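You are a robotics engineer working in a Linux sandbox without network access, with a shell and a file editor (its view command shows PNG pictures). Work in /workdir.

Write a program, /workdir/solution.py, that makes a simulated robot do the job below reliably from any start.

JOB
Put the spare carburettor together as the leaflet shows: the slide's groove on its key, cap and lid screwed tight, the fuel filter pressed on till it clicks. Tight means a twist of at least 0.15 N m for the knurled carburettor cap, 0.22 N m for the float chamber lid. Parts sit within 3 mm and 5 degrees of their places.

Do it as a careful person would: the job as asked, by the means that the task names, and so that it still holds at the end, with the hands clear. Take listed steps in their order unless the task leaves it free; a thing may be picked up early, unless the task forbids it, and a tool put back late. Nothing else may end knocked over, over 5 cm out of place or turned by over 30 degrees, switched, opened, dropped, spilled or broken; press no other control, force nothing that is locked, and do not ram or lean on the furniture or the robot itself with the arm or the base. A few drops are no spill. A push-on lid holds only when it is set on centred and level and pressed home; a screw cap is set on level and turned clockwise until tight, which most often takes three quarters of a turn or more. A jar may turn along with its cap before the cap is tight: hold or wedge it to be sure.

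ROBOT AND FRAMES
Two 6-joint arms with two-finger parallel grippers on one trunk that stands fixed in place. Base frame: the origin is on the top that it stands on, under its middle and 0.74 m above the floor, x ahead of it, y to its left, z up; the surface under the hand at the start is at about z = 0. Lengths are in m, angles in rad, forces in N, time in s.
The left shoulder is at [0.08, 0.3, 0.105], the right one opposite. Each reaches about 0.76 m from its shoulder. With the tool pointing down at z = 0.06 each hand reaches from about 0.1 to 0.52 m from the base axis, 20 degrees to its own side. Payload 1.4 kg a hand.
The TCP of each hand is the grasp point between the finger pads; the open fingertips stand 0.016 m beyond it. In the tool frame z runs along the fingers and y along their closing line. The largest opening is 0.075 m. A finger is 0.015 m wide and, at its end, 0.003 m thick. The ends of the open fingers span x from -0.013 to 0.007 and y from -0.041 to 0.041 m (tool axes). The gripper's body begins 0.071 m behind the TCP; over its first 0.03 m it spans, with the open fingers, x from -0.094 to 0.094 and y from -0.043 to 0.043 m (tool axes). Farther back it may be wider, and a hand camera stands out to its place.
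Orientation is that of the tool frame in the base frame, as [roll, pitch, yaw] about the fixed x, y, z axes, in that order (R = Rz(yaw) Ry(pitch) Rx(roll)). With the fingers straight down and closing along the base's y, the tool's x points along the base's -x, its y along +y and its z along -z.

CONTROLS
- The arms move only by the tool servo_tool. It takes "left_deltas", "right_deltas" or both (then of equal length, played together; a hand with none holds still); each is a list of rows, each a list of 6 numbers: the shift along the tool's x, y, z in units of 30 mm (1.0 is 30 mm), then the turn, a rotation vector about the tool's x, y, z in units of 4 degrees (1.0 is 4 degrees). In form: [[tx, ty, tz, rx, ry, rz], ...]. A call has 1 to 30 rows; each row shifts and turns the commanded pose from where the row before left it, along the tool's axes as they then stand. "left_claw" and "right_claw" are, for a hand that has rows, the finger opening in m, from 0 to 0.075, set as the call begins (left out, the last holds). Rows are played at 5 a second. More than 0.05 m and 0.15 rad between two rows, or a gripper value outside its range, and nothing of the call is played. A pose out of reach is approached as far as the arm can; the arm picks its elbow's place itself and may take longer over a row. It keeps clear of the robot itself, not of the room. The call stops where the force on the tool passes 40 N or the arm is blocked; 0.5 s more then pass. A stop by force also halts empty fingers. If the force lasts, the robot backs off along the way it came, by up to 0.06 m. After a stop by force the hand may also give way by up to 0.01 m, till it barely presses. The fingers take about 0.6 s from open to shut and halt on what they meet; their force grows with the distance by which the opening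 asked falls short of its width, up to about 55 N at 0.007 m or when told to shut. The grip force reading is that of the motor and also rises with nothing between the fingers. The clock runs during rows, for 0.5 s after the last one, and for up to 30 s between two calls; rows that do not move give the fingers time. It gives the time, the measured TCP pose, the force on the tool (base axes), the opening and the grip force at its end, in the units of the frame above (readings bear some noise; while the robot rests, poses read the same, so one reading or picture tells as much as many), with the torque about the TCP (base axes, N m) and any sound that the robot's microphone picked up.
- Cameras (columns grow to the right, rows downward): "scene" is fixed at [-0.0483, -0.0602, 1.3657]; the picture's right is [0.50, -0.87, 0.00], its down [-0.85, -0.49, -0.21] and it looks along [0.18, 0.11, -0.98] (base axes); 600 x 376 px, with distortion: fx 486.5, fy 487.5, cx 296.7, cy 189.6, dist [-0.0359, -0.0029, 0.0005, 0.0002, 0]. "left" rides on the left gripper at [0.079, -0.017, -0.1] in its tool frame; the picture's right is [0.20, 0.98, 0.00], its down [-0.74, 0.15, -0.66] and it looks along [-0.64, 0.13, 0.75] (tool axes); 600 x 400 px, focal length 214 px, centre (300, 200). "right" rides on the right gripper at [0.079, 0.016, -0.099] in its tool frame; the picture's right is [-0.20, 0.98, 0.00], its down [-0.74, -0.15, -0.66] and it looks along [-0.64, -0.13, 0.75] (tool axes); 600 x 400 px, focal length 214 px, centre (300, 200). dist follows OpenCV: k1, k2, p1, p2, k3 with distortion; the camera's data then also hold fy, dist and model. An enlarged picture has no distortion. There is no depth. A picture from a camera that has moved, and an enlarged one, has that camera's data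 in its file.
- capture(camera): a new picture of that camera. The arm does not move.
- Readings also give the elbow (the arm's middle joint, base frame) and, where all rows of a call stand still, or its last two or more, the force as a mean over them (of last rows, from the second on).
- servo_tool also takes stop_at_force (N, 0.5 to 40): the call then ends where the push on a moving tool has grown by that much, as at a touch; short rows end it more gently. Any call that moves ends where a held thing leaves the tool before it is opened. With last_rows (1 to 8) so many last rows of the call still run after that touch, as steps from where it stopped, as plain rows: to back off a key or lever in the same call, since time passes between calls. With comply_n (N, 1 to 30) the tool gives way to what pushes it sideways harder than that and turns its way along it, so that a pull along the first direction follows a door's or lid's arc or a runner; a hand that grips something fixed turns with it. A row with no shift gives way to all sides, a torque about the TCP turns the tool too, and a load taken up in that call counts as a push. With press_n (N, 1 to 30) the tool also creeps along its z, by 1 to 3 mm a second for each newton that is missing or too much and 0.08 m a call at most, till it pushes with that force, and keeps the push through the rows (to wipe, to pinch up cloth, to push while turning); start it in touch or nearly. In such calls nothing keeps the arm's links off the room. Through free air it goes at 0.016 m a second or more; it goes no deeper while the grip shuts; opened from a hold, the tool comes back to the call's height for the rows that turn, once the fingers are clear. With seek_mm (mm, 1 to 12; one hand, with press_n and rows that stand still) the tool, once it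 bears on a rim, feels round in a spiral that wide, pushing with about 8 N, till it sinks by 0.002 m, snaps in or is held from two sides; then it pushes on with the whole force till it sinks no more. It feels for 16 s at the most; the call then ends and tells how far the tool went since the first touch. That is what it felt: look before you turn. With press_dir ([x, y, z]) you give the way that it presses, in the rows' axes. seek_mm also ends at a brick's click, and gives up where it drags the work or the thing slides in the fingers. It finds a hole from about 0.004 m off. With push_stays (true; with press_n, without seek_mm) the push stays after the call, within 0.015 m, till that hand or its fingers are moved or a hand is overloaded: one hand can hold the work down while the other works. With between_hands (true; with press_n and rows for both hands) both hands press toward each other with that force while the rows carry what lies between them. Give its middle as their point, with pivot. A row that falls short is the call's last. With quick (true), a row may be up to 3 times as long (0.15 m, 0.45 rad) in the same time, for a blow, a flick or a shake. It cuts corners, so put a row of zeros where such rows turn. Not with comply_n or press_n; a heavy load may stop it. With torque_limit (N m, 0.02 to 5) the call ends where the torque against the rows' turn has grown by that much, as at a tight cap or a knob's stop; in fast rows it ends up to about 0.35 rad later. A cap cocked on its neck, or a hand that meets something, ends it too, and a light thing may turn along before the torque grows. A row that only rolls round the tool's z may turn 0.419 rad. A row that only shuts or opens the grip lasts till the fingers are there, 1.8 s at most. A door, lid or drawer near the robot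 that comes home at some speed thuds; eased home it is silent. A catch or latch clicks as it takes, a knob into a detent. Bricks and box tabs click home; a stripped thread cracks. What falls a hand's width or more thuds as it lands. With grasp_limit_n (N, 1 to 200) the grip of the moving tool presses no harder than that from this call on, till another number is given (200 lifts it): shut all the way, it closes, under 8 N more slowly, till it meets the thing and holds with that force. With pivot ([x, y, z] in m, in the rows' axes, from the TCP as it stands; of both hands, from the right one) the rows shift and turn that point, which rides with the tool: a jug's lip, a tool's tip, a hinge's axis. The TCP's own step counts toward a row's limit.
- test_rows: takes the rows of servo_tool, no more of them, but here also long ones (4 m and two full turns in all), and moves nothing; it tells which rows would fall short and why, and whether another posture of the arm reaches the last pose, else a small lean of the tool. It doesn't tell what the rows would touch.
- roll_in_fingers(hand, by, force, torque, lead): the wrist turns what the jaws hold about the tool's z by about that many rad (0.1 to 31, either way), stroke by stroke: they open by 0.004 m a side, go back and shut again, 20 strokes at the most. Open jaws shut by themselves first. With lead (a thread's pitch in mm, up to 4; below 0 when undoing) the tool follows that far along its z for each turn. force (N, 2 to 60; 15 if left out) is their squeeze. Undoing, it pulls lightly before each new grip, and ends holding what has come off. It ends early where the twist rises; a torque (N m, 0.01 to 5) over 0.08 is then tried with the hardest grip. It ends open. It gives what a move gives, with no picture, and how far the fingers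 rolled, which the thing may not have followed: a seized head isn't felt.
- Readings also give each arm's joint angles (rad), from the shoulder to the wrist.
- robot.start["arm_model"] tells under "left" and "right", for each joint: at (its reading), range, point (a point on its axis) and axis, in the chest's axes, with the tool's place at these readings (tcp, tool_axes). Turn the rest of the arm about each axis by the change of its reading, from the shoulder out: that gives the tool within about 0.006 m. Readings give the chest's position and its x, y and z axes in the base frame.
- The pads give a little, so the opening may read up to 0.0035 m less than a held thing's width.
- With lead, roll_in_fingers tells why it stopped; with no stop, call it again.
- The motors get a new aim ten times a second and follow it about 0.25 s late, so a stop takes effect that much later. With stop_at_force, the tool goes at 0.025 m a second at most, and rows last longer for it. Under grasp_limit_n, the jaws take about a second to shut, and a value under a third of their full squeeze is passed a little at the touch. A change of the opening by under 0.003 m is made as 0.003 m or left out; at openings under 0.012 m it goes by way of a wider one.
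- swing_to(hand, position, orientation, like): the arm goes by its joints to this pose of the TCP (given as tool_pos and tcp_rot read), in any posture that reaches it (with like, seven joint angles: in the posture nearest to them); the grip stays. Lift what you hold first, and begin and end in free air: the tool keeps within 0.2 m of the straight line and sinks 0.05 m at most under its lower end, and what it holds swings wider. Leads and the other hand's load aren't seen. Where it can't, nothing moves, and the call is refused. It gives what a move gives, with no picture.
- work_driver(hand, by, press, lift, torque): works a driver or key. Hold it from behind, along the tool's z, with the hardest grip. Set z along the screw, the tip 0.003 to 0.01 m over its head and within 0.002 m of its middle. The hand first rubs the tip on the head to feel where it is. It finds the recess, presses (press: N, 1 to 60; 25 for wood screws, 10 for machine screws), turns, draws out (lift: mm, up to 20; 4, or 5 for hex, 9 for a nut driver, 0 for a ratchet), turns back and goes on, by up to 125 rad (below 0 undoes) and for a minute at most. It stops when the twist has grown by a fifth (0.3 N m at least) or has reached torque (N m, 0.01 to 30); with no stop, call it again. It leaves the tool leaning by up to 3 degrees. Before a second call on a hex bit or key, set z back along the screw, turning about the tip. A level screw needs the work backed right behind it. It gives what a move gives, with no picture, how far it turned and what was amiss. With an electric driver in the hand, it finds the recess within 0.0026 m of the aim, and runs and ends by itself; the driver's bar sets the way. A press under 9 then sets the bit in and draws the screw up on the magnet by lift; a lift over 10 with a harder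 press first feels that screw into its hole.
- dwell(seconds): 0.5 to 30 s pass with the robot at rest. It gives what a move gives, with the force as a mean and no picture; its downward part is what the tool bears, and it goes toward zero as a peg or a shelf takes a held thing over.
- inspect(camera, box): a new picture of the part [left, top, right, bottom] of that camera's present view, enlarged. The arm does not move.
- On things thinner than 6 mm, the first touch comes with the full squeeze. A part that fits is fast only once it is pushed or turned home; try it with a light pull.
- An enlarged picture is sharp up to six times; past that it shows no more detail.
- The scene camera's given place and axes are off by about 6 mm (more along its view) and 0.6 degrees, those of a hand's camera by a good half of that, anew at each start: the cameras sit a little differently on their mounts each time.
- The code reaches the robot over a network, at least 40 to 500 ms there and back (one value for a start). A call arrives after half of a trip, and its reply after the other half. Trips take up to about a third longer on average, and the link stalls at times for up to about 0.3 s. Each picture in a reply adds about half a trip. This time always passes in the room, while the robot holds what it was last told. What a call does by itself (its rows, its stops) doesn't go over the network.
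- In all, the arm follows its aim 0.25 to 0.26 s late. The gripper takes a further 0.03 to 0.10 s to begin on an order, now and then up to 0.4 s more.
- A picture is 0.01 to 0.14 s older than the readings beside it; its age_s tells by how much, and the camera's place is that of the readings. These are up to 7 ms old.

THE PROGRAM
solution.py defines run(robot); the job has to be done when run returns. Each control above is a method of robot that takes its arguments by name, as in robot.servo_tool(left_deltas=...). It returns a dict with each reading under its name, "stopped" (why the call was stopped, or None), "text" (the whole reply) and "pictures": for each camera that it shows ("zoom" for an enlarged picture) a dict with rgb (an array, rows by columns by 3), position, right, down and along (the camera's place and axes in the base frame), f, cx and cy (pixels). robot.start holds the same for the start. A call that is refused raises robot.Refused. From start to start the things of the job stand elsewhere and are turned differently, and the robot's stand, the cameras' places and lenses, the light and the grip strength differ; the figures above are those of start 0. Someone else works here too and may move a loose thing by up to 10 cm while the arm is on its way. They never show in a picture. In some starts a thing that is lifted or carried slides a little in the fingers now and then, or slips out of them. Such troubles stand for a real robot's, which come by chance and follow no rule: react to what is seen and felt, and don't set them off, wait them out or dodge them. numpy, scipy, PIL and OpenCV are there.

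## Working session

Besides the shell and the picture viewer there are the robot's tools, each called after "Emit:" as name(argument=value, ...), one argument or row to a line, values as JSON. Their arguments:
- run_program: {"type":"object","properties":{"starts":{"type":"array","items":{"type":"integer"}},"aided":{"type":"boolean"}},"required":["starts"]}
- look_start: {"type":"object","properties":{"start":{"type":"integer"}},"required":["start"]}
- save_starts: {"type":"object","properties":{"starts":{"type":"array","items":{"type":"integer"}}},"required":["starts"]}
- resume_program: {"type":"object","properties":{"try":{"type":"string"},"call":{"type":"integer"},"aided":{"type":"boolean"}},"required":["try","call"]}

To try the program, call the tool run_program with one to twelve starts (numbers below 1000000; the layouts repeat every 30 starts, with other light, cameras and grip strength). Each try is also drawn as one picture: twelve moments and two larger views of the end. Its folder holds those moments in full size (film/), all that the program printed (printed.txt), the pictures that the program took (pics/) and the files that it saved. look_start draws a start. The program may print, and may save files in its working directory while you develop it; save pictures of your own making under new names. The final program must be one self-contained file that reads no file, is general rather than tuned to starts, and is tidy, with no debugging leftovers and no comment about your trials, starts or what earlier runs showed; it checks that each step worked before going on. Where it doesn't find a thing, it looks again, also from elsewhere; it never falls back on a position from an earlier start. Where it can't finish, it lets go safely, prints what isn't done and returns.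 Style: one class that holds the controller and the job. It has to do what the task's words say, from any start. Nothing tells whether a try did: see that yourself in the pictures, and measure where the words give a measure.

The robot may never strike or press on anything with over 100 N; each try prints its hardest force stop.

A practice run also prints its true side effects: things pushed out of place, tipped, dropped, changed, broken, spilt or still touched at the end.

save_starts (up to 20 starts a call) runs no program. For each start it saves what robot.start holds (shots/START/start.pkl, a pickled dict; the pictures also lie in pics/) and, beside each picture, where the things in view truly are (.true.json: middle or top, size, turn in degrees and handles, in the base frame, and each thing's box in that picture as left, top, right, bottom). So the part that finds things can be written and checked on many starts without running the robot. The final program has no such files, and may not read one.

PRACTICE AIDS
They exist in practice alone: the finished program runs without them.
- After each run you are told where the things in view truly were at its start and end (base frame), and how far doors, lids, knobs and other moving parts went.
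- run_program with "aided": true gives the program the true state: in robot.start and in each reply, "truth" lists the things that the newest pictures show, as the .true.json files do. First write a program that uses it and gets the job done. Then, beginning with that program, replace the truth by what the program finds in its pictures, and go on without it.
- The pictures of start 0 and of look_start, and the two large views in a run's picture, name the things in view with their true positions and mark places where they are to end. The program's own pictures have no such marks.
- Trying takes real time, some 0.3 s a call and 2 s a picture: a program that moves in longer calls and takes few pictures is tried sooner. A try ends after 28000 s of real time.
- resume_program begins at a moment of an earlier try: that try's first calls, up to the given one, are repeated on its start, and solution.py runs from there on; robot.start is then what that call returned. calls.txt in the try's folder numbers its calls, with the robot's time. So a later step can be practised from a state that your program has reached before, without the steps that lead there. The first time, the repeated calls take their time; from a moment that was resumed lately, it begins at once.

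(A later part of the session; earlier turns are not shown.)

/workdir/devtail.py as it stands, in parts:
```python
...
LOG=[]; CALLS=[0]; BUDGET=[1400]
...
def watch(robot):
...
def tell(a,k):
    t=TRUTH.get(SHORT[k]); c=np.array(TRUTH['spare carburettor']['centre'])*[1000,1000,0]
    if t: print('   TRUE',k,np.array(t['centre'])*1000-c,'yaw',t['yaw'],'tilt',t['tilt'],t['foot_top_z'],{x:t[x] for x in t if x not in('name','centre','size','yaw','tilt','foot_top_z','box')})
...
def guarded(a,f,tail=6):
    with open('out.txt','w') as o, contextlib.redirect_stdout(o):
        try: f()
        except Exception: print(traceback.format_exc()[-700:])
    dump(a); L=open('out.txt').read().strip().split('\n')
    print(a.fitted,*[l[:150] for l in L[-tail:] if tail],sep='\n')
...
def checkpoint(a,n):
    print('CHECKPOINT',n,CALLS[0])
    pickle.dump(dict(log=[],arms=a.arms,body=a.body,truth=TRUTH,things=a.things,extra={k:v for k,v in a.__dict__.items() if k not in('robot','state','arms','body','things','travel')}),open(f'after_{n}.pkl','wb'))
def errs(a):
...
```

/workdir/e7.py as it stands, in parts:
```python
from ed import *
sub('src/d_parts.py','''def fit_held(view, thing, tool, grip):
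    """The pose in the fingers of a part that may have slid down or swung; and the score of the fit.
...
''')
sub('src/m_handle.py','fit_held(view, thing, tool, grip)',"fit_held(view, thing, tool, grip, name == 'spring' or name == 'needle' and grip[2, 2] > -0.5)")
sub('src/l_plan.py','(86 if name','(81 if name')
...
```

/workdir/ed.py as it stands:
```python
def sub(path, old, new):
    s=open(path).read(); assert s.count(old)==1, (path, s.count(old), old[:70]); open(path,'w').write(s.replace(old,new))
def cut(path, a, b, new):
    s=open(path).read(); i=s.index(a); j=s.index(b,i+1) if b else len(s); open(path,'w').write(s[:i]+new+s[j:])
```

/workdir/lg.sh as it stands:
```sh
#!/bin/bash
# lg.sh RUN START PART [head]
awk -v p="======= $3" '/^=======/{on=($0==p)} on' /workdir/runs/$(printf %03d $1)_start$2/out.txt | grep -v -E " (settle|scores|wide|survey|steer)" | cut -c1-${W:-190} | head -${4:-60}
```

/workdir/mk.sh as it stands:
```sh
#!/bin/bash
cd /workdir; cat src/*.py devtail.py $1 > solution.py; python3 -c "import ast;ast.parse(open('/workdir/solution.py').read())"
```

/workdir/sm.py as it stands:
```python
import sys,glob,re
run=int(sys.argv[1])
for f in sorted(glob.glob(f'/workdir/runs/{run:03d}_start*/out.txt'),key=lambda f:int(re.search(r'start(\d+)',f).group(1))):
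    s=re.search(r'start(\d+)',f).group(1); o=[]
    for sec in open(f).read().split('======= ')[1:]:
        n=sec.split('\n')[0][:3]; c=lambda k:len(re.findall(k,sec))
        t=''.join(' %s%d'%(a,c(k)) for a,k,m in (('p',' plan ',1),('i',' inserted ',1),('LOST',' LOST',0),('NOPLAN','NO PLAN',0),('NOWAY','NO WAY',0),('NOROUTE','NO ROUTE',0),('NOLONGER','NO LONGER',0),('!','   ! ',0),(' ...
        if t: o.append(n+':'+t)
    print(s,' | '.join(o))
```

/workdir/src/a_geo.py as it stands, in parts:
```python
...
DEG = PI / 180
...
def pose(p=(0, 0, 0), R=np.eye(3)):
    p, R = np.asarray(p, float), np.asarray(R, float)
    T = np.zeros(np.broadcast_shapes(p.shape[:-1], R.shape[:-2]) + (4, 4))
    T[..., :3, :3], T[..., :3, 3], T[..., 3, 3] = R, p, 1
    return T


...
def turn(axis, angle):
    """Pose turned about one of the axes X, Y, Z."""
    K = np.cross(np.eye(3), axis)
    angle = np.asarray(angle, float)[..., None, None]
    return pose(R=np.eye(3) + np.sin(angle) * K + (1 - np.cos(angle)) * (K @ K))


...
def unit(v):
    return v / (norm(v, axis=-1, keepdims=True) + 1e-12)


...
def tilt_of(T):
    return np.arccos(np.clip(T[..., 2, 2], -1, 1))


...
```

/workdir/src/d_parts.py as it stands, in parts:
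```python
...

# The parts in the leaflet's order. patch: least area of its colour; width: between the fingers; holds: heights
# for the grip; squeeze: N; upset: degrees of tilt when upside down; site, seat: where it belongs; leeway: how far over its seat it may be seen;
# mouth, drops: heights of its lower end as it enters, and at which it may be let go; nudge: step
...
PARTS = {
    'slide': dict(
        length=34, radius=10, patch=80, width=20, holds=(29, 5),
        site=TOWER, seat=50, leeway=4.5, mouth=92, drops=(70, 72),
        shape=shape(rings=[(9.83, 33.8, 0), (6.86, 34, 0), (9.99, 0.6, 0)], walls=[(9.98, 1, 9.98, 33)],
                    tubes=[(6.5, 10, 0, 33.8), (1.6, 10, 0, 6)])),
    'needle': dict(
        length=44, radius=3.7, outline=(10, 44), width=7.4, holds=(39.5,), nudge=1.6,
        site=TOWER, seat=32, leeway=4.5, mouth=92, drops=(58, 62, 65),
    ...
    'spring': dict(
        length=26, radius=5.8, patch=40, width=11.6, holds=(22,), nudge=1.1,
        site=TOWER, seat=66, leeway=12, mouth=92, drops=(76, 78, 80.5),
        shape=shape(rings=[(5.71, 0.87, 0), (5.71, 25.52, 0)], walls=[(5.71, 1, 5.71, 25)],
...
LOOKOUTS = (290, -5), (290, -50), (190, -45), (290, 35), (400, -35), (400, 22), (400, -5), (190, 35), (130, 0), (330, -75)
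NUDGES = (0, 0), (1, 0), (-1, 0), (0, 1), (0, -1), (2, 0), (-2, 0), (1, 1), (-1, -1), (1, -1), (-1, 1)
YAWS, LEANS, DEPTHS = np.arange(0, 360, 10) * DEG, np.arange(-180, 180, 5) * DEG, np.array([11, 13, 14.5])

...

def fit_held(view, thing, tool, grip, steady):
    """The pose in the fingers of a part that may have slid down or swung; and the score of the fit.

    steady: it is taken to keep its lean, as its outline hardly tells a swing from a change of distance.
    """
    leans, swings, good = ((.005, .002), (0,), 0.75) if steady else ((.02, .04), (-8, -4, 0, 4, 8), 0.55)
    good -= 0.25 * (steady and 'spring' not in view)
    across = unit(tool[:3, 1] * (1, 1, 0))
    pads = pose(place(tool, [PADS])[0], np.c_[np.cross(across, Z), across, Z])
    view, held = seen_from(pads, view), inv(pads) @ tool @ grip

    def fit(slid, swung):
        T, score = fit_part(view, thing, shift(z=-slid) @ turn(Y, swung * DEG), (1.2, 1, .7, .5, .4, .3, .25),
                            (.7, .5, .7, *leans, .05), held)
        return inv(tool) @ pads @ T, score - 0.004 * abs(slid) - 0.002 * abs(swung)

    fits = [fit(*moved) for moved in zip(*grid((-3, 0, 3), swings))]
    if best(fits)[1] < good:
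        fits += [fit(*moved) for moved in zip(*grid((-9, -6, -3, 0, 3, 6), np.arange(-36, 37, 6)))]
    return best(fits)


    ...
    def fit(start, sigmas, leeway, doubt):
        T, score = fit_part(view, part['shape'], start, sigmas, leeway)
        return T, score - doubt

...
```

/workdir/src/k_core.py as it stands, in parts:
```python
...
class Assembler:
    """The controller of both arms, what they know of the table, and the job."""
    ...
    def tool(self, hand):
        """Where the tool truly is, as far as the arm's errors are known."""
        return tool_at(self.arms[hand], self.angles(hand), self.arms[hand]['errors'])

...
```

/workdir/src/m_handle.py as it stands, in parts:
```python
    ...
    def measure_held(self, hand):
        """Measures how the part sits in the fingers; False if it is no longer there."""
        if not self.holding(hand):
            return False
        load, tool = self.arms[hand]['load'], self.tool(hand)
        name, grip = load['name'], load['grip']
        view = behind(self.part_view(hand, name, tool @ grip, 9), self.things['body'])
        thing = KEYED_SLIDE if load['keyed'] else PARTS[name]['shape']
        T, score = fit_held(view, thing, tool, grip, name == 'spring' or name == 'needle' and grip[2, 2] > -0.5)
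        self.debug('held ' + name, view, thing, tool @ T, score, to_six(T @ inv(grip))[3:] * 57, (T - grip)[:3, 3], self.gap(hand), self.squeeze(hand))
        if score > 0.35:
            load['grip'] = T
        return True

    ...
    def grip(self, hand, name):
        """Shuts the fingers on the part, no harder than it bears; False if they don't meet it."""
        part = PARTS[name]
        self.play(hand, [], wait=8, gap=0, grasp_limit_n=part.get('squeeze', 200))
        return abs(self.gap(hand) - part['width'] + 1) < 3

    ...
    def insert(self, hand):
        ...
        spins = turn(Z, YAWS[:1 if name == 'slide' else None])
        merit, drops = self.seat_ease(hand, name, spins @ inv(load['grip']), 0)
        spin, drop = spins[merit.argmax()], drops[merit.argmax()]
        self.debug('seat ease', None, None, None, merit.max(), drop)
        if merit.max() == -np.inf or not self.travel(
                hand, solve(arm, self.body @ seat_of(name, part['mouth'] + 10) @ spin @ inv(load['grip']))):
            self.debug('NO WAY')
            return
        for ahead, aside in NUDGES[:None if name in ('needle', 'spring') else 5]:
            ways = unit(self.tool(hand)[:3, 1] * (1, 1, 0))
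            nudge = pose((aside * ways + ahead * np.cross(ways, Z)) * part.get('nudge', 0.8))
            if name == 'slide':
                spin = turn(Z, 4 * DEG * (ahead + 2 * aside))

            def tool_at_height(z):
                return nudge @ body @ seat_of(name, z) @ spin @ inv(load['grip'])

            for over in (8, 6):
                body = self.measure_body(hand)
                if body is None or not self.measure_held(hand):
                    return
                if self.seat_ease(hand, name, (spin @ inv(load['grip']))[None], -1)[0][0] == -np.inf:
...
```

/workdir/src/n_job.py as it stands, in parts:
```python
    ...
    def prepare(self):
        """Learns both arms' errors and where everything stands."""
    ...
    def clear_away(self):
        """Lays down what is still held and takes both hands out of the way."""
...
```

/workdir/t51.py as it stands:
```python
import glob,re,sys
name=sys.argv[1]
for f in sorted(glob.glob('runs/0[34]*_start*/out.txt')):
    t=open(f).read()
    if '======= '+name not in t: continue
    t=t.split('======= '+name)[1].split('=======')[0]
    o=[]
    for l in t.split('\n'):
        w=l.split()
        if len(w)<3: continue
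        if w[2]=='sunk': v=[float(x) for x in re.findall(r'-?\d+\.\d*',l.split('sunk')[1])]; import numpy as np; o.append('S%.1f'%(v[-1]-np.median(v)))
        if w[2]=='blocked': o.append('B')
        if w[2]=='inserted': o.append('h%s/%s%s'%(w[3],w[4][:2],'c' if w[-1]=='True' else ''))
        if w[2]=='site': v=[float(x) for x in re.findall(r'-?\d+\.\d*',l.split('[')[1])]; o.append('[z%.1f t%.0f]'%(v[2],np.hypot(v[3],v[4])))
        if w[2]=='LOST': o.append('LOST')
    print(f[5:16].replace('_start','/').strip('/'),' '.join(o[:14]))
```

View /workdir/v/a.png

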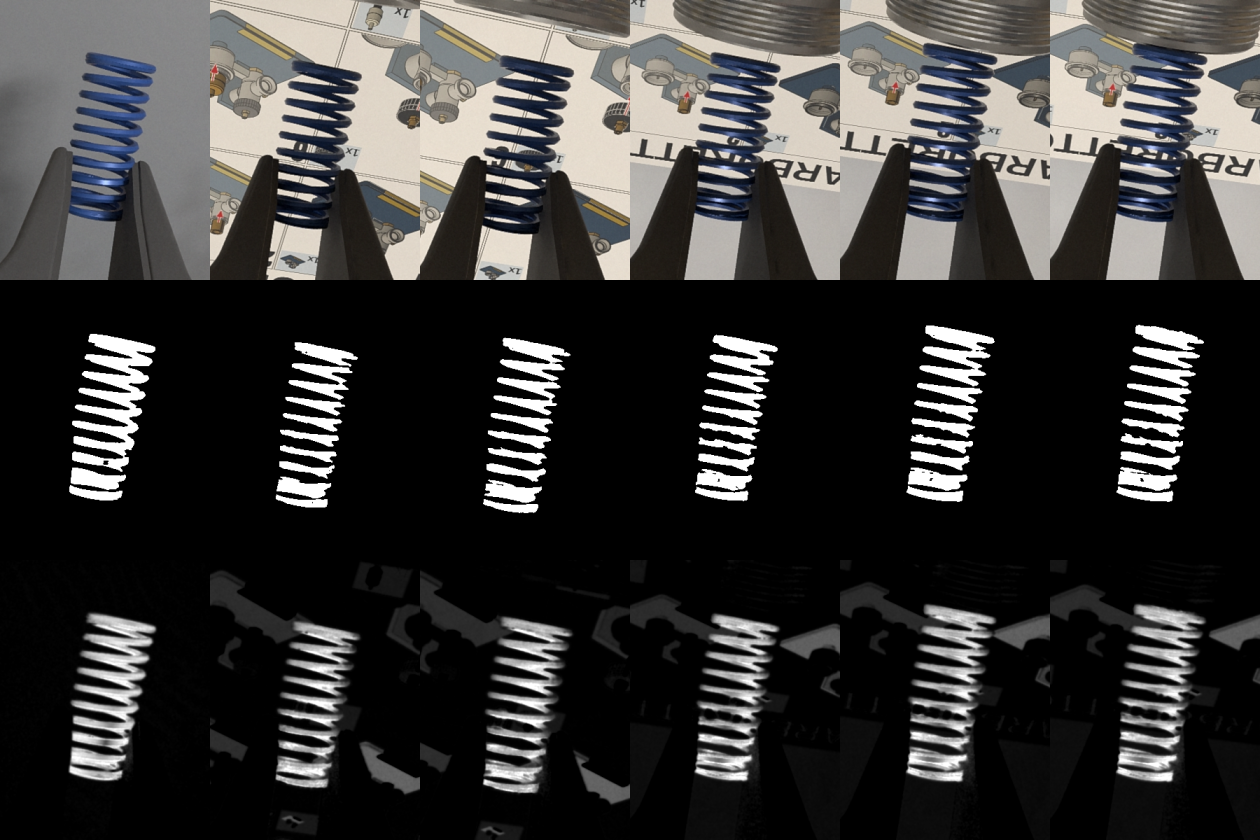

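```bash
cd /workdir; python3 - <<'E'
from ed import *
cut('src/d_parts.py','def fit_held(','    across = unit(tool',"""def fit_held(view, thing, tool, grip, slender):
    \"\"\"The pose in the fingers of a part that may have slid down or swung; and the score of the fit.

    A slender part's outline hardly tells a swing from a change of distance, least of all when it is
    held from the side; it is then taken to keep both.
    \"\"\"
    sideways = slender and grip[2, 2] > -0.7
    leans, swings, good = (.02, .04), (-8, -4, 0, 4, 8), 0.55
    if sideways or 'spring' in view:
        leans, swings, good = (.005, .002), (0,), 0.5 if sideways else 0.75
    ahead = 0.1 if sideways and tilt_of(tool @ grip) < 0.3 else 0.7
""")
sub('src/d_parts.py',"(.7, .5, .7, *leans, .05), held)","(ahead, .5, .7, *leans, .05), held)")
sub('src/m_handle.py',"name == 'spring' or name == 'needle' and grip[2, 2] > -0.5)","name in ('spring', 'needle'))")
sub('src/m_handle.py',"""        for ahead, aside in NUDGES[:None if name in ('needle', 'spring') else 5]:
            ways = unit(self.tool(hand)[:3, 1] * (1, 1, 0))
            nudge = pose((aside * ways + ahead * np.cross(ways, Z)) * part.get('nudge', 0.8))
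            if name == 'slide':
                spin = turn(Z, 4 * DEG * (ahead + 2 * aside))
""","""        for ahead, aside in part.get('nudges', 0.8 * NUDGES[:5]):
            across = unit(self.tool(hand)[:3, 1] * (1, 1, 0))
            nudge = pose(aside * across + ahead * np.cross(across, Z))
            if name == 'slide':
                spin = turn(Z, 5 * DEG * (ahead + 2 * aside))
""")
sub('src/d_parts.py',"NUDGES = (0, 0), (1, 0), (-1, 0), (0, 1), (0, -1), (2, 0), (-2, 0), (1, 1), (-1, -1), (1, -1), (-1, 1)\n","")
sub('src/d_parts.py',"\n# The parts in the leaflet's order.","NUDGES = np.array([(0, 0), (1, 0), (-1, 0), (0, 1), (0, -1), (2, 0), (-2, 0), (1, 1), (-1, -1), (1, -1), (-1, 1)])\n\n# The parts in the leaflet's order.")
sub('src/d_parts.py',"nudge=1.6,","nudges=1.6 * NUDGES,")
sub('src/d_parts.py',"holds=(22,), nudge=1.1,","holds=(22,),\n        nudges=np.outer((0, -1, 1, -2, 2, -3, 3, -4, 4), (1.1, 0)),")
E
sed -n '/^def fit_held/,/^def fit_on_site/p' src/d_parts.py; cat x11.py; cat > x21.py <<'E'
def run(robot):
    a=Assembler(watch(robot))
    def f():
        try:
            try: a.prepare()
            finally: errs(a)
            checkpoint(a,'prepare'); del LOG[:]
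            for n in list(PARTS)[:3]:
                print('=======',n); a.fit(n); tell(a,n); checkpoint(a,n)
        except Trouble as e: print('TROUBLE',e)
        a.clear_away()
    guarded(a,f,1)
E
./mk.sh x21.py
```

```text
def fit_held(view, thing, tool, grip, slender):
    """The pose in the fingers of a part that may have slid down or swung; and the score of the fit.

    A slender part's outline hardly tells a swing from a change of distance, least of all when it is
    held from the side; it is then taken to keep both.
    """
    sideways = slender and grip[2, 2] > -0.7
    leans, swings, good = (.02, .04), (-8, -4, 0, 4, 8), 0.55
    if sideways or 'spring' in view:
        leans, swings, good = (.005, .002), (0,), 0.5 if sideways else 0.75
    ahead = 0.1 if sideways and tilt_of(tool @ grip) < 0.3 else 0.7
    across = unit(tool[:3, 1] * (1, 1, 0))
    pads = pose(place(tool, [PADS])[0], np.c_[np.cross(across, Z), across, Z])
    view, held = seen_from(pads, view), inv(pads) @ tool @ grip

    def fit(slid, swung):
        T, score = fit_part(view, thing, shift(z=-slid) @ turn(Y, swung * DEG), (1.2, 1, .7, .5, .4, .3, .25),
                            (ahead, .5, .7, *leans, .05), held)
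        return inv(tool) @ pads @ T, score - 0.004 * abs(slid) - 0.002 * abs(swung)

    fits = [fit(*moved) for moved in zip(*grid((-3, 0, 3), swings))]
    if best(fits)[1] < good:
        fits += [fit(*moved) for moved in zip(*grid((-9, -6, -3, 0, 3, 6), np.arange(-36, 37, 6)))]
    return best(fits)


def fit_on_site(view, name, body):
def run(robot):
    a,s=quick(robot,29)
    def f():
        try:
            for n in list(PARTS)[:4]:
                print('=======',n); a.fit(n); tell(a,n); checkpoint(a,n)
        except Trouble as e: print('TROUBLE',e)
        a.clear_away()
    guarded(a,f,1)
```

Emit:
run_program(
  starts=[60,90,120,79,93,109],
  aided=true,
)

```text
start 60: the program ran to its end; ended at 590 s after 303 calls; force stops 0; side effects: none; picture: runs/050_start60/film.png
truly, at the start (base frame, m): spare carburettor middle [0.285, 0.077, 0.046], turned -90.0 degrees; throttle slide middle [0.207, 0.473, 0.017], turned -106.0 degrees; jet needle middle [0.385, 0.297, 0.033], turned -90.0 degrees; slide spring middle [0.391, 0.221, 0.005], turned -11.0 degrees; brass float middle [0.197, -0.235, 0.018], turned -164.0 degrees; red fibre washer middle [0.3, -0.233, 0.018], turned -90.0 degrees; knurled carburettor cap middle [0.252, 0.4, 0.022], turned -18.0 degrees; float chamber lid middle [0.405, -0.192, 0.022], turned -144.0 degrees; fuel filter middle [0.461, -0.055, 0.01], turned -133.0 degrees; slide parts board middle [0.345, 0.342, 0.023], turned -90.0 degrees; float parts board middle [0.345, -0.188, 0.01], turned -90.0 degrees; carburettor leaflet middle [0.614, 0.039, 0.133], turned -95.0 degrees
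truly, at the end (base frame, m): spare carburettor middle [0.285, 0.077, 0.046], turned -90.0 degrees; throttle slide middle [0.285, 0.107, 0.067], turned -87.0 degrees; jet needle middle [0.285, 0.107, 0.054], turned -75.0 degrees; slide spring middle [0.285, 0.107, 0.079], turned 136.0 degrees; brass float middle [0.197, -0.235, 0.018], turned -164.0 degrees; red fibre washer middle [0.3, -0.233, 0.018], turned -90.0 degrees; knurled carburettor cap middle [0.252, 0.399, 0.022], turned -18.0 degrees; float chamber lid middle [0.405, -0.192, 0.022], turned -144.0 degrees; fuel filter middle [0.461, -0.055, 0.01], turned -133.0 degrees; slide parts board middle [0.345, 0.341, 0.023], turned -90.0 degrees; float parts board middle [0.345, -0.188, 0.01], turned -90.0 degrees
['slide', 'needle', 'spring']
CHECKPOINT spring 302

start 90: the program ran to its end; ended at 1614 s after 644 calls; force stops 0; side effects: none; picture: runs/050_start90/film.png
truly, at the start (base frame, m): spare carburettor middle [0.285, 0.077, 0.046], turned -90.0 degrees; jet needle middle [0.385, 0.297, 0.033], turned -90.0 degrees; slide spring middle [0.391, 0.221, 0.005], turned -11.0 degrees; brass float middle [0.197, -0.235, 0.018], turned -164.0 degrees; red fibre washer middle [0.3, -0.233, 0.018], turned -90.0 degrees; knurled carburettor cap middle [0.252, 0.4, 0.022], turned -18.0 degrees; float chamber lid middle [0.405, -0.192, 0.022], turned -144.0 degrees; fuel filter middle [0.461, -0.055, 0.01], turned -133.0 degrees; slide parts board middle [0.345, 0.342, 0.023], turned -90.0 degrees; float parts board middle [0.345, -0.188, 0.01], turned -90.0 degrees; carburettor leaflet middle [0.614, 0.039, 0.133], turned -95.0 degrees
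truly, at the end (base frame, m): spare carburettor middle [0.285, 0.077, 0.046], turned -90.0 degrees; throttle slide middle [0.285, 0.107, 0.067], turned -89.0 degrees; jet needle middle [0.285, 0.107, 0.054], turned -85.0 degrees; slide spring middle [0.285, 0.107, 0.079], turned -164.0 degrees; brass float middle [0.197, -0.235, 0.018], turned -164.0 degrees; red fibre washer middle [0.3, -0.233, 0.018], turned -90.0 degrees; knurled carburettor cap middle [0.252, 0.4, 0.022], turned -18.0 degrees; float chamber lid middle [0.405, -0.192, 0.022], turned -144.0 degrees; fuel filter middle [0.461, -0.055, 0.01], turned -133.0 degrees; slide parts board middle [0.345, 0.342, 0.023], turned -90.0 degrees; float parts board middle [0.345, -0.188, 0.01], turned -90.0 degrees
['slide', 'needle', 'spring']
CHECKPOINT spring 643

start 120: the program ran to its end; ended at 757 s after 354 calls; force stops 0; side effects: none; picture: runs/050_start120/film.png
truly, at the start (base frame, m): spare carburettor middle [0.285, 0.077, 0.046], turned -90.0 degrees; throttle slide middle [0.207, 0.473, 0.017], turned -106.0 degrees; jet needle middle [0.385, 0.297, 0.033], turned -90.0 degrees; slide spring middle [0.391, 0.221, 0.005], turned -11.0 degrees; brass float middle [0.197, -0.235, 0.018], turned -164.0 degrees; red fibre washer middle [0.3, -0.233, 0.018], turned -90.0 degrees; float chamber lid middle [0.405, -0.192, 0.022], turned -144.0 degrees; fuel filter middle [0.461, -0.055, 0.01], turned -133.0 degrees; slide parts board middle [0.345, 0.342, 0.023], turned -90.0 degrees; float parts board middle [0.345, -0.188, 0.01], turned -90.0 degrees; carburettor leaflet middle [0.614, 0.039, 0.133], turned -95.0 degrees
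truly, at the end (base frame, m): spare carburettor middle [0.285, 0.077, 0.046], turned -90.0 degrees; throttle slide middle [0.285, 0.107, 0.067], turned -89.0 degrees; jet needle middle [0.284, 0.107, 0.054], turned -75.0 degrees; slide spring middle [0.285, 0.107, 0.079], turned 158.0 degrees; brass float middle [0.197, -0.235, 0.018], turned -164.0 degrees; red fibre washer middle [0.3, -0.233, 0.018], turned -90.0 degrees; knurled carburettor cap middle [0.253, 0.399, 0.022], turned -18.0 degrees; float chamber lid middle [0.405, -0.192, 0.022], turned -144.0 degrees; fuel filter middle [0.461, -0.055, 0.01], turned -133.0 degrees; slide parts board middle [0.346, 0.341, 0.023], turned -90.0 degrees; float parts board middle [0.345, -0.188, 0.01], turned -90.0 degrees
['slide', 'needle', 'spring']
CHECKPOINT spring 353

start 79: the program ran to its end; ended at 721 s after 309 calls; force stops 0; side effects: none; picture: runs/050_start79/film.png
truly, at the start (base frame, m): spare carburettor middle [0.285, 0.127, 0.046], turned -90.0 degrees; jet needle middle [0.346, 0.391, 0.033], turned -81.0 degrees; slide spring middle [0.274, 0.378, 0.022], turned 98.0 degrees; brass float middle [0.266, -0.022, 0.018], turned 94.0 degrees; red fibre washer middle [0.298, -0.215, 0.018], turned -91.0 degrees; knurled carburettor cap middle [0.398, 0.491, 0.018], turned -112.0 degrees; float chamber lid middle [0.387, -0.081, 0.022], turned 139.0 degrees; fuel filter middle [0.314, -0.109, 0.019], turned 83.0 degrees; float parts board middle [0.344, -0.17, 0.01], turned -91.0 degrees; slide parts board middle [0.299, 0.428, 0.023], turned -81.0 degrees; carburettor leaflet middle [0.595, 0.21, 0.133], turned -81.0 degrees
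truly, at the end (base frame, m): spare carburettor middle [0.285, 0.127, 0.046], turned -90.0 degrees; throttle slide middle [0.285, 0.157, 0.067], turned -92.0 degrees; jet needle middle [0.285, 0.157, 0.054], turned -49.0 degrees; slide spring middle [0.286, 0.156, 0.079], turned 125.0 degrees; brass float middle [0.266, -0.022, 0.018], turned 94.0 degrees; red fibre washer middle [0.298, -0.215, 0.018], turned -91.0 degrees; knurled carburettor cap middle [0.398, 0.491, 0.018], turned -113.0 degrees; float chamber lid middle [0.387, -0.081, 0.022], turned 139.0 degrees; fuel filter middle [0.314, -0.109, 0.019], turned 83.0 degrees; slide parts board middle [0.299, 0.428, 0.023], turned -80.0 degrees; float parts board middle [0.344, -0.17, 0.01], turned -91.0 degrees; carburettor leaflet middle [0.595, 0.21, 0.133], turned -81.0 degrees
['slide', 'needle', 'spring']
CHECKPOINT spring 308

start 93: the program ran to its end; ended at 642 s after 290 calls; force stops 0; side effects: none; picture: runs/050_start93/film.png
truly, at the start (base frame, m): spare carburettor middle [0.235, 0.027, 0.046], turned -90.0 degrees; throttle slide middle [0.394, 0.316, 0.01], turned -80.0 degrees; jet needle middle [0.316, 0.288, 0.033], turned -83.0 degrees; slide spring middle [0.41, 0.284, 0.013], turned -89.0 degrees; brass float middle [0.382, -0.093, 0.018], turned 59.0 degrees; red fibre washer middle [0.236, -0.274, 0.018], turned -87.0 degrees; knurled carburettor cap middle [0.376, 0.161, 0.013], turned 174.0 degrees; float chamber lid middle [0.138, -0.144, 0.013], turned 88.0 degrees; fuel filter middle [0.423, -0.255, 0.01], turned -159.0 degrees; slide parts board middle [0.271, 0.328, 0.023], turned -83.0 degrees; float parts board middle [0.279, -0.228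, 0.01], turned -87.0 degrees; carburettor leaflet middle [0.564, 0.045, 0.133], turned -90.0 degrees
truly, at the end (base frame, m): spare carburettor middle [0.235, 0.027, 0.046], turned -90.0 degrees; throttle slide middle [0.235, 0.057, 0.067], turned -87.0 degrees; jet needle middle [0.235, 0.057, 0.054], turned -91.0 degrees; slide spring middle [0.235, 0.057, 0.079], turned -90.0 degrees; brass float middle [0.382, -0.093, 0.018], turned 59.0 degrees; red fibre washer middle [0.236, -0.274, 0.018], turned -87.0 degrees; knurled carburettor cap middle [0.376, 0.161, 0.013], turned 174.0 degrees; float chamber lid middle [0.138, -0.144, 0.013], turned 88.0 degrees; fuel filter middle [0.423, -0.255, 0.01], turned -159.0 degrees; slide parts board middle [0.27, 0.328, 0.023], turned -83.0 degrees; float parts board middle [0.279, -0.228, 0.01], turned -87.0 degrees; carburettor leaflet middle [0.564, 0.045, 0.133], turned -90.0 degrees
['slide', 'needle', 'spring']
CHECKPOINT spring 289

start 109: the program ran to its end; ended at 674 s after 307 calls; force stops 0; side effects: none; picture: runs/050_start109/film.png
truly, at the start (base frame, m): spare carburettor middle [0.285, 0.127, 0.046], turned -90.0 degrees; throttle slide middle [0.177, 0.409, 0.01], turned -81.0 degrees; jet needle middle [0.346, 0.391, 0.033], turned -81.0 degrees; slide spring middle [0.274, 0.378, 0.022], turned 98.0 degrees; brass float middle [0.266, -0.022, 0.018], turned 94.0 degrees; red fibre washer middle [0.298, -0.215, 0.018], turned -91.0 degrees; knurled carburettor cap middle [0.398, 0.491, 0.018], turned -112.0 degrees; float chamber lid middle [0.387, -0.081, 0.022], turned 139.0 degrees; fuel filter middle [0.314, -0.109, 0.019], turned 83.0 degrees; float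 parts board middle [0.344, -0.17, 0.01], turned -91.0 degrees; slide parts board middle [0.299, 0.428, 0.023], turned -81.0 degrees; carburettor leaflet middle [0.595, 0.21, 0.133], turned -81.0 degrees
truly, at the end (base frame, m): spare carburettor middle [0.285, 0.127, 0.046], turned -90.0 degrees; throttle slide middle [0.285, 0.157, 0.067], turned -91.0 degrees; jet needle middle [0.286, 0.157, 0.054], turned -63.0 degrees; slide spring middle [0.285, 0.156, 0.079], turned 119.0 degrees; brass float middle [0.266, -0.022, 0.018], turned 94.0 degrees; red fibre washer middle [0.298, -0.215, 0.018], turned -91.0 degrees; knurled carburettor cap middle [0.398, 0.491, 0.018], turned -113.0 degrees; float chamber lid middle [0.387, -0.081, 0.022], turned 139.0 degrees; fuel filter middle [0.314, -0.109, 0.019], turned 83.0 degrees; slide parts board middle [0.299, 0.428, 0.023], turned -80.0 degrees; float parts board middle [0.344, -0.17, 0.01], turned -91.0 degrees; carburettor leaflet middle [0.595, 0.21, 0.133], turned -81.0 degrees
['slide', 'needle', 'spring']
CHECKPOINT spring 306
```

```bash
cd /workdir; python3 sm.py 50; python3 t51.py spring | grep 050; sed -i "s/0\[34\]\*_start/0[45]*_start/" t51.py;  python3 t51.py spring | grep 050; W=140 ./lg.sh 50 90 spring 400 | grep -v "held\|body\|lying" | head -70
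```

```text
60 spr: p2 i2
79 sli: p3
90 spr: p16 i10
93 sli: p3 LOST1 !1
109 sli: p3
120 sli: p4 LOST1 NOWAY1 !1 site4 | spr: p2
050/10 S0.6 h0.82/76 [z3.9 t2]
050/12 S0.8 h1.27/80 [z5.2 t2]
050/60 B h3.00/80 S1.0 h2.38/80 [z3.4 t1]
050/79 S0.0 h1.11/76 [z4.9 t2]
050/90 B h2.84/80 B h2.86/80 B h3.45/80 B h6.35/80 B h3.55/80 B h9.63/80 B h4.10/80
050/93 S-0.1 h0.20/76 [z4.7 t3]
======= spring
  402 #204 spot 0.7732659 spring [395.56 207.65   5.27] 89.93
  402 #204 plan spring left [180.  90.] 2 -2.79 0.19 (array([173.  , 100.  ,   5.71]), array([-1.,  0.,  0.]))
  446 #214 grip 9.60 54.70
  473 #228 spot 0.729836 spring [160.49 100.02   6.18] 90.13
  473 #228 plan spring right [  0. -65.] 2 -2.29 -0.63 None
  519 #239 spot 0.7890962 spring [164.25  95.93   5.31] 90.02
  519 #239 plan spring right [  0. -60.] 2 -2.62 -1.08 None
  584 #248 spot 0.7873637 spring [163.4   95.98   5.26] 90.11
  584 #248 plan spring right [  0. -60.] 2 -2.68 -1.14 None
  648 #257 spot 0.7809653 spring [162.73  95.9    5.27] 90.11
  648 #257 plan spring right [  0. -65.] 2 -2.34 -0.67 None
  690 #266 spot 0.7767026 spring [163.66  96.28   5.3 ] 90.01
  690 #266 plan spring right [  0. -60.] 2 -2.62 -1.08 None
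  753 #275 spot 0.77859366 spring [162.75  95.95   5.26] 90.01
  753 #275 plan spring right [  0. -60.] 2 -2.62 -1.08 None
  817 #284 spot 0.7919198 spring [162.6   95.98   5.26] 90.00
  817 #284 plan spring right [  0. -60.] 2 -2.62 -1.08 None
  880 #293 spot 0.7903975 spring [162.71  96.09   5.27] 90.12
  880 #293 plan spring right [  0. -60.] 2 -2.68 -1.14 None
  944 #302 spot 0.79301786 spring [162.8   95.93   5.28] 90.01
  944 #302 plan spring right [  0. -60.] 2 -2.62 -1.08 None
 1008 #311 spot 0.77975506 spring [162.73  96.06   5.26] 90.01
 1008 #311 plan spring right [  0. -60.] 2 -2.62 -1.08 None
 1071 #320 spot 0.78409076 spring [162.52  96.06   5.26] 90.09
 1071 #320 plan spring right [  0. -60.] 2 -2.68 -1.14 None
 1136 #329 spot 0.7785102 spring [163.1   95.94   5.28] 90.01
 1136 #329 plan spring left [180.  90.] 2 -2.79 0.19 (array([173.  , 100.  ,   5.71]), array([-1.,  0.,  0.]))
 1182 #341 grip 9.60 55.50
 1202 #353 spot 0.72246176 spring [160.45  99.98   5.18] 90.13
 1202 #353 plan spring right [  0. -60.] 2 -2.68 -1.14 None
 1268 #363 spot 0.7984583 spring [161.77  95.09   5.28] 90.11
 1268 #363 plan spring left [  0. -90.] 2 -2.79 0.19 (array([150.04,  91.64,   5.71]), array([0.77, 0.64, 0.  ]))
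 1312 #375 grip 9.60 55.20
 1334 #388 spot 0.7747478 spring [161.35  99.74   4.79] 89.93
 1334 #388 plan spring left [  0. -65.] 2 -2.28 -0.61 None
 1355 #398 grip 10.00 55.50
 1358 #400 seat ease -0.90 80.50
 1391 #427 blocked 0.00 [ 1.62 -0.1   2.84] [0.57 1.16 0.  ] [ 0.2   0.96  0.84  0.69  0.4  -0.35 -0.28  0.    0.15 -0.08 -0.29  0.02  0.63 
 1391 #427 inserted 2.84 80.50 False False
 1415 #452 blocked 1.20 [1.28 0.38 1.66] [-1.7   1.24  0.  ] [-0.04 -0.32 -1.14 -0.64 -1.39 -0.9  -0.76 -1.28 -1.46  0.   -0.82 -0.44 -0.33 
 1415 #452 inserted 2.86 80.50 False False
 1440 #478 blocked 1.20 [1.79 0.71 2.25] [-2.5   2.23  0.  ] [-0.56 -0.14 -0.14 -0.18  0.09 -0.62 -0.75 -0.36  1.12 -0.4  -0.48 -0.02 -0.25 
 1440 #478 inserted 3.45 80.50 False False
 1459 #498 blocked 3.40 [ 1.29 -0.25  2.94] [ 0.55 -1.24  0.  ] [-0.3  -0.22  0.44 -0.38  0.11 -0.71 -0.46  0.03  1.4   2.94]
 1459 #498 inserted 6.35 80.50 False False
 1484 #523 blocked 1.21 [1.61 0.42 2.35] [-1.5  0.2  0. ] [-0.06 -0.63 -0.46 -0.29 -0.31 -0.33 -0.15  0.07  0.15  0.14  0.37  0.53  0.51  0.
 1484 #523 inserted 3.55 80.50 False False
 1498 #539 blocked 6.53 [ 1.24 -1.2   3.09] [ 0.5  -0.45  0.  ] [-0.71 -0.27 -0.21 -0.34 -0.57  0.62  1.55  3.09]
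 1498 #539 inserted 9.63 80.50 False False
 1524 #565 blocked 1.21 [ 0.5  -0.98  2.89] [0.8 1.3 0. ] [-0.06 -0.02 -0.41  0.24  0.15  0.43  0.51  0.77  0.99  0.44  0.78  0.62  0.63  0.
 1524 #565 inserted 4.10 80.50 False False
 1540 #582 blocked 6.53 [ 0.96 -1.23  4.04] [ 0.97 -0.72  0.  ] [0.23 1.34 1.22 0.9  0.69 1.06 2.55 4.04]
 1540 #582 inserted 10.58 80.50 False False
 1566 #609 blocked 0.00 [2.15 0.4  3.8 ] [-0.53  0.55  0.  ] [0.28 0.65 1.05 1.11 0.58 0.36 0.76 0.93 0.61 0.58 0.63 0.46 0.83 0.52 1.43 2.6
 1566 #609 inserted 3.80 80.50 False False
 1568 #610 seat ease -1.12 80.50
 1594 #637 sunk [-0.59 -0.37  0.21 -0.53 -0.15 -0.2  -1.   -0.35  1.    1.49  1.44  0.53 -0.76 -1.06 -0.03  0.34  1.54]
 1594 #637 inserted 1.54 80.50 False False
 1606 #643 site spring 0.8905226 [-0.19 -0.24  3.11  1.71 -0.1   0.  ]
   TRUE spring [ 0. 30. 79.] yaw -164.0 tilt 180 [0.066, 0.092] {}
CHECKPOINT spring 643
```

```bash
cd /workdir; W=140 ./lg.sh 50 90 spring 400 | sed -n 10,26p; W=140 ./lg.sh 50 120 slide 60; W=140 ./lg.sh 50 93 slide 60 | grep -v "body\|held"; tail -3 runs/050_start90/calls.txt; ls -la --time-style=full-iso runs/050_start*/printed.txt | cut -c30-; nproc; uptime
```

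```text
  473 #228 plan spring right [  0. -65.] 2 -2.29 -0.63 None
  500 #234 lying spring 0.8386099 [-0.02  4.42 -5.23  0.34 -0.04  0.  ]
  519 #239 spot 0.7890962 spring [164.25  95.93   5.31] 90.02
  519 #239 plan spring right [  0. -60.] 2 -2.62 -1.08 None
  565 #243 lying spring 0.8451032 [-0.01  3.73 -5.33  0.36  0.1   0.  ]
  584 #248 spot 0.7873637 spring [163.4   95.98   5.26] 90.11
  584 #248 plan spring right [  0. -60.] 2 -2.68 -1.14 None
  629 #252 lying spring 0.8349226 [-0.03  3.74 -4.11  0.38  0.11  0.  ]
  648 #257 spot 0.7809653 spring [162.73  95.9    5.27] 90.11
  648 #257 plan spring right [  0. -65.] 2 -2.34 -0.67 None
  671 #261 lying spring 0.8414863 [-0.02  3.38 -5.1   0.09 -0.02  0.  ]
  690 #266 spot 0.7767026 spring [163.66  96.28   5.3 ] 90.01
  690 #266 plan spring right [  0. -60.] 2 -2.62 -1.08 None
  734 #270 lying spring 0.8456929 [-0.01  3.89 -4.45  0.48  0.1   0.  ]
  753 #275 spot 0.77859366 spring [162.75  95.95   5.26] 90.01
  753 #275 plan spring right [  0. -60.] 2 -2.62 -1.08 None
  797 #279 lying spring 0.823468 [-0.01  3.7  -5.01  0.38  0.09  0.  ]
======= slide
  234 #97 spot 0.90 slide [207.3  454.98  17.88] 4.51
  234 #97 plan slide left [70.  0.] 0 0.15 0.34 None
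  248 #100 lying slide 0.77 [ 3.6  -0.07  1.73 -0.35 -4.15 -0.7 ]
  252 #104 lying slide 0.81 [ 0.29 -0.03 -0.18  0.03 -0.06 -0.11]
  259 #108 grip 18.90 54.90
  262 #110 held slide 0.79 [0.51 0.51 0.21] [ 0.12 -0.38  0.35] 18.90 54.60
  262 #110 seat ease 0.42 70
   ! servo_tool stopped in row 17 (left hand): the held thing left the tool; the commanded pose is now the measured one []
  267 #111 NO WAY
  267 #111 LOST slide 0.00 42.00
  270 #113 body 0.52 [-2.21  0.07  1.26 -0.01  0.01 -0.35]
  270 #114 site slide 0.44 [ 0.06  0.04 11.95 -1.07  1.38 -0.  ]
  278 #116 body 0.62 [-0.68 -0.57  1.15 -0.02 -0.02 -0.16]
  278 #117 site slide 0.55 [-0.14  0.   13.08 -0.02 -1.85 -0.  ]
  287 #119 body 0.53 [-1.89  0.04  1.4  -0.01  0.02 -0.33]
  287 #120 site slide 0.44 [-1.42 -1.25 38.54 -6.37 17.15 44.5 ]
  294 #123 spot 0.78 slide [329.16 354.69  15.  ] 88.47
  301 #125 spot 0.65 slide [328.53 353.48  21.42] 88.85
  301 #125 plan slide left [  0. -90.] 0 -3.95 0.42 (array([388.5 , 345.28,  19.  ]), array([-0.5 ,  0.87,  0.  ]))
  336 #128 lying slide 0.73 [-0.47 -0.79 -1.07  0.16  0.67 -0.  ]
  340 #132 lying slide 0.70 [ 0.22  0.34  0.23  0.06 -0.24 -0.  ]
  347 #136 grip 18.90 54.40
  349 #138 held slide 0.77 [-0.01 -0.63 -0.01] [-0.04 -0.06  0.59] 18.90 55.00
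  354 #140 held slide 0.77 [ 0.   -0.26  0.11] [-0.29  0.11  0.45] 18.90 55.30
  369 #149 spot 0.57 slide [380.7  360.22  20.42] 88.39
  369 #149 plan slide left [  0. -55.] 0 -1.53 -0.23 (array([380., 360.,   9.]), array([0., 0., 1.]))
  406 #152 lying slide 0.75 [-0.21  0.82 -1.93  0.21 -0.56 -0.  ]
  410 #156 lying slide 0.74 [ 0.01 -0.27  0.01 -0.13 -0.51  0.  ]
  417 #160 grip 19.00 54.90
  419 #162 held slide 0.74 [ 0.39  1.28 -0.59] [-0.77 -0.37 -0.21] 19.00 54.70
  426 #164 held slide 0.81 [-0.27 -1.23  0.18] [ 0.13  0.03 -0.72] 19.00 54.70
  445 #173 spot 0.71 slide [382.42 358.41  27.6 ] 0.99
  445 #173 plan slide left [210.   0.] 0 0.21 0.40 None
  462 #176 lying slide 0.75 [-0.78 -0.05  0.44  0.32 -0.92 -3.58]
  466 #180 lying slide 0.73 [ 0.14 -0.28 -0.18  0.04 -0.11  0.18]
  473 #184 grip 18.70 55.70
  475 #186 held slide 0.80 [-0.6  -0.11 -0.04] [-0.15  0.36 -0.5 ] 18.70 54.40
  475 #186 seat ease 0.42 70
  486 #189 body 0.61 [ 0.35  1.21  0.45  0.02 -0.02 -0.11]
  486 #190 held slide 0.78 [ 0.04 -0.11 -0.58] [ 0.09 -0.05 -0.16] 18.70 55.40
  491 #194 body 0.64 [-0.4   0.16  0.55 -0.01 -0.03 -0.3 ]
  491 #195 held slide 0.76 [ 0.06 -0.04 -0.02] [ 0.04 -0.04 -0.08] 18.70 54.20
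  513 #216 sunk [-0.39  0.26 -0.16  0.47 -0.97 -2.14 -0.98 -0.62 -0.54 -0.74 -1.19 -0.54 -0.98 -0.73 -0.57 -0.83 -0.38 -0.72  0.03]
  513 #217 held slide 0.74 [ 0.15  0.11 -0.26] [ 0.05 -0.06  0.04] 18.70 55.40
  513 #217 inserted -0.01 70 False False
  519 #221 body 0.66 [-0.4   0.61  0.44  0.02 -0.05 -0.08]
  519 #222 site slide 0.91 [ 0.05 -0.02  0.9   0.19  0.35 -0.  ]
   TRUE slide [ 0. 30. 67.] yaw -89.0 tilt 0 [0.05, 0.084] {}
CHECKPOINT slide 222
======= slide
  235 #92 spot 0.73 slide [402.25 289.71  10.99] 87.31
  235 #92 plan slide left [  0. -90.] 3 -4.13 0.42 (array([388.5 ,  54.72,  10.  ]), array([-0.5 , -0.87,  0.  ]))
  269 #95 lying slide 0.76 [-0.4  -0.18 -0.5  -0.16 -0.05 -0.  ]
  274 #99 lying slide 0.76 [-0.1  -0.44 -0.14 -0.01 -0.26 -0.01]
  281 #103 grip 18.80 55.10
  290 #106 LOST slide 0.00 42.00
  294 #109 spot 0.73 slide [405.07   1.4   15.  ] 88.29
  308 #112 spot 0.84 slide [407.22  -0.42  11.48] 88.76
  308 #112 plan slide right [180.  45.] 0 -1.74 -0.49 (array([300., 140.,   0.]), array([0., 0., 1.]))
  347 #115 lying slide 0.75 [ 0.02  0.31  2.2   0.21 -0.37 -0.  ]
  352 #119 lying slide 0.78 [-0.48 -0.68  0.36  0.04 -0.26 -0.  ]
  358 #123 grip 18.60 55.00
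  397 #138 spot 0.91 slide [298.64 141.2   19.44] 2.69
  397 #138 plan slide left [60.  0.] 0 0.19 0.37 None
  413 #141 lying slide 0.77 [ 2.11 -0.53  1.09 -0.83 -2.25  1.4 ]
  418 #145 lying slide 0.78 [-0.08  0.03 -0.57  0.07 -0.05 -0.81]
  425 #149 grip 18.80 55.10
  428 #151 seat ease 0.51 70
  463 #180 sunk [-0.36  0.22  1.04 -0.17  0.27  0.64  0.18  0.34  1.19  0.54  1.29  0.95  0.61  0.73  0.6   0.66  0.92  0.76  1.  ]
  463 #181 inserted 1.16 70 False False
  470 #186 site slide 0.99 [-0.05  0.05  0.06 -0.47 -0.6   0.  ]
   TRUE slide [ 0. 30. 67.] yaw -87.0 tilt 0 [0.05, 0.084] {}
CHECKPOINT slide 186
642 1606.2 s inspect
643 1606.5 s inspect
644 1613.6 s servo_tool
026-12-31 03:37:12.867776708 +0000 runs/050_start109/printed.txt
026-12-31 03:40:30.455785042 +0000 runs/050_start120/printed.txt
026-12-31 03:35:39.867772785 +0000 runs/050_start60/printed.txt
026-12-31 03:38:41.843780461 +0000 runs/050_start79/printed.txt
026-12-31 03:59:41.803833604 +0000 runs/050_start90/printed.txt
026-12-31 03:36:24.867774683 +0000 runs/050_start93/printed.txt
2
 04:01:37 up 1 day,  3:53,  0 users,  load average: 0.04, 0.06, 0.28
```

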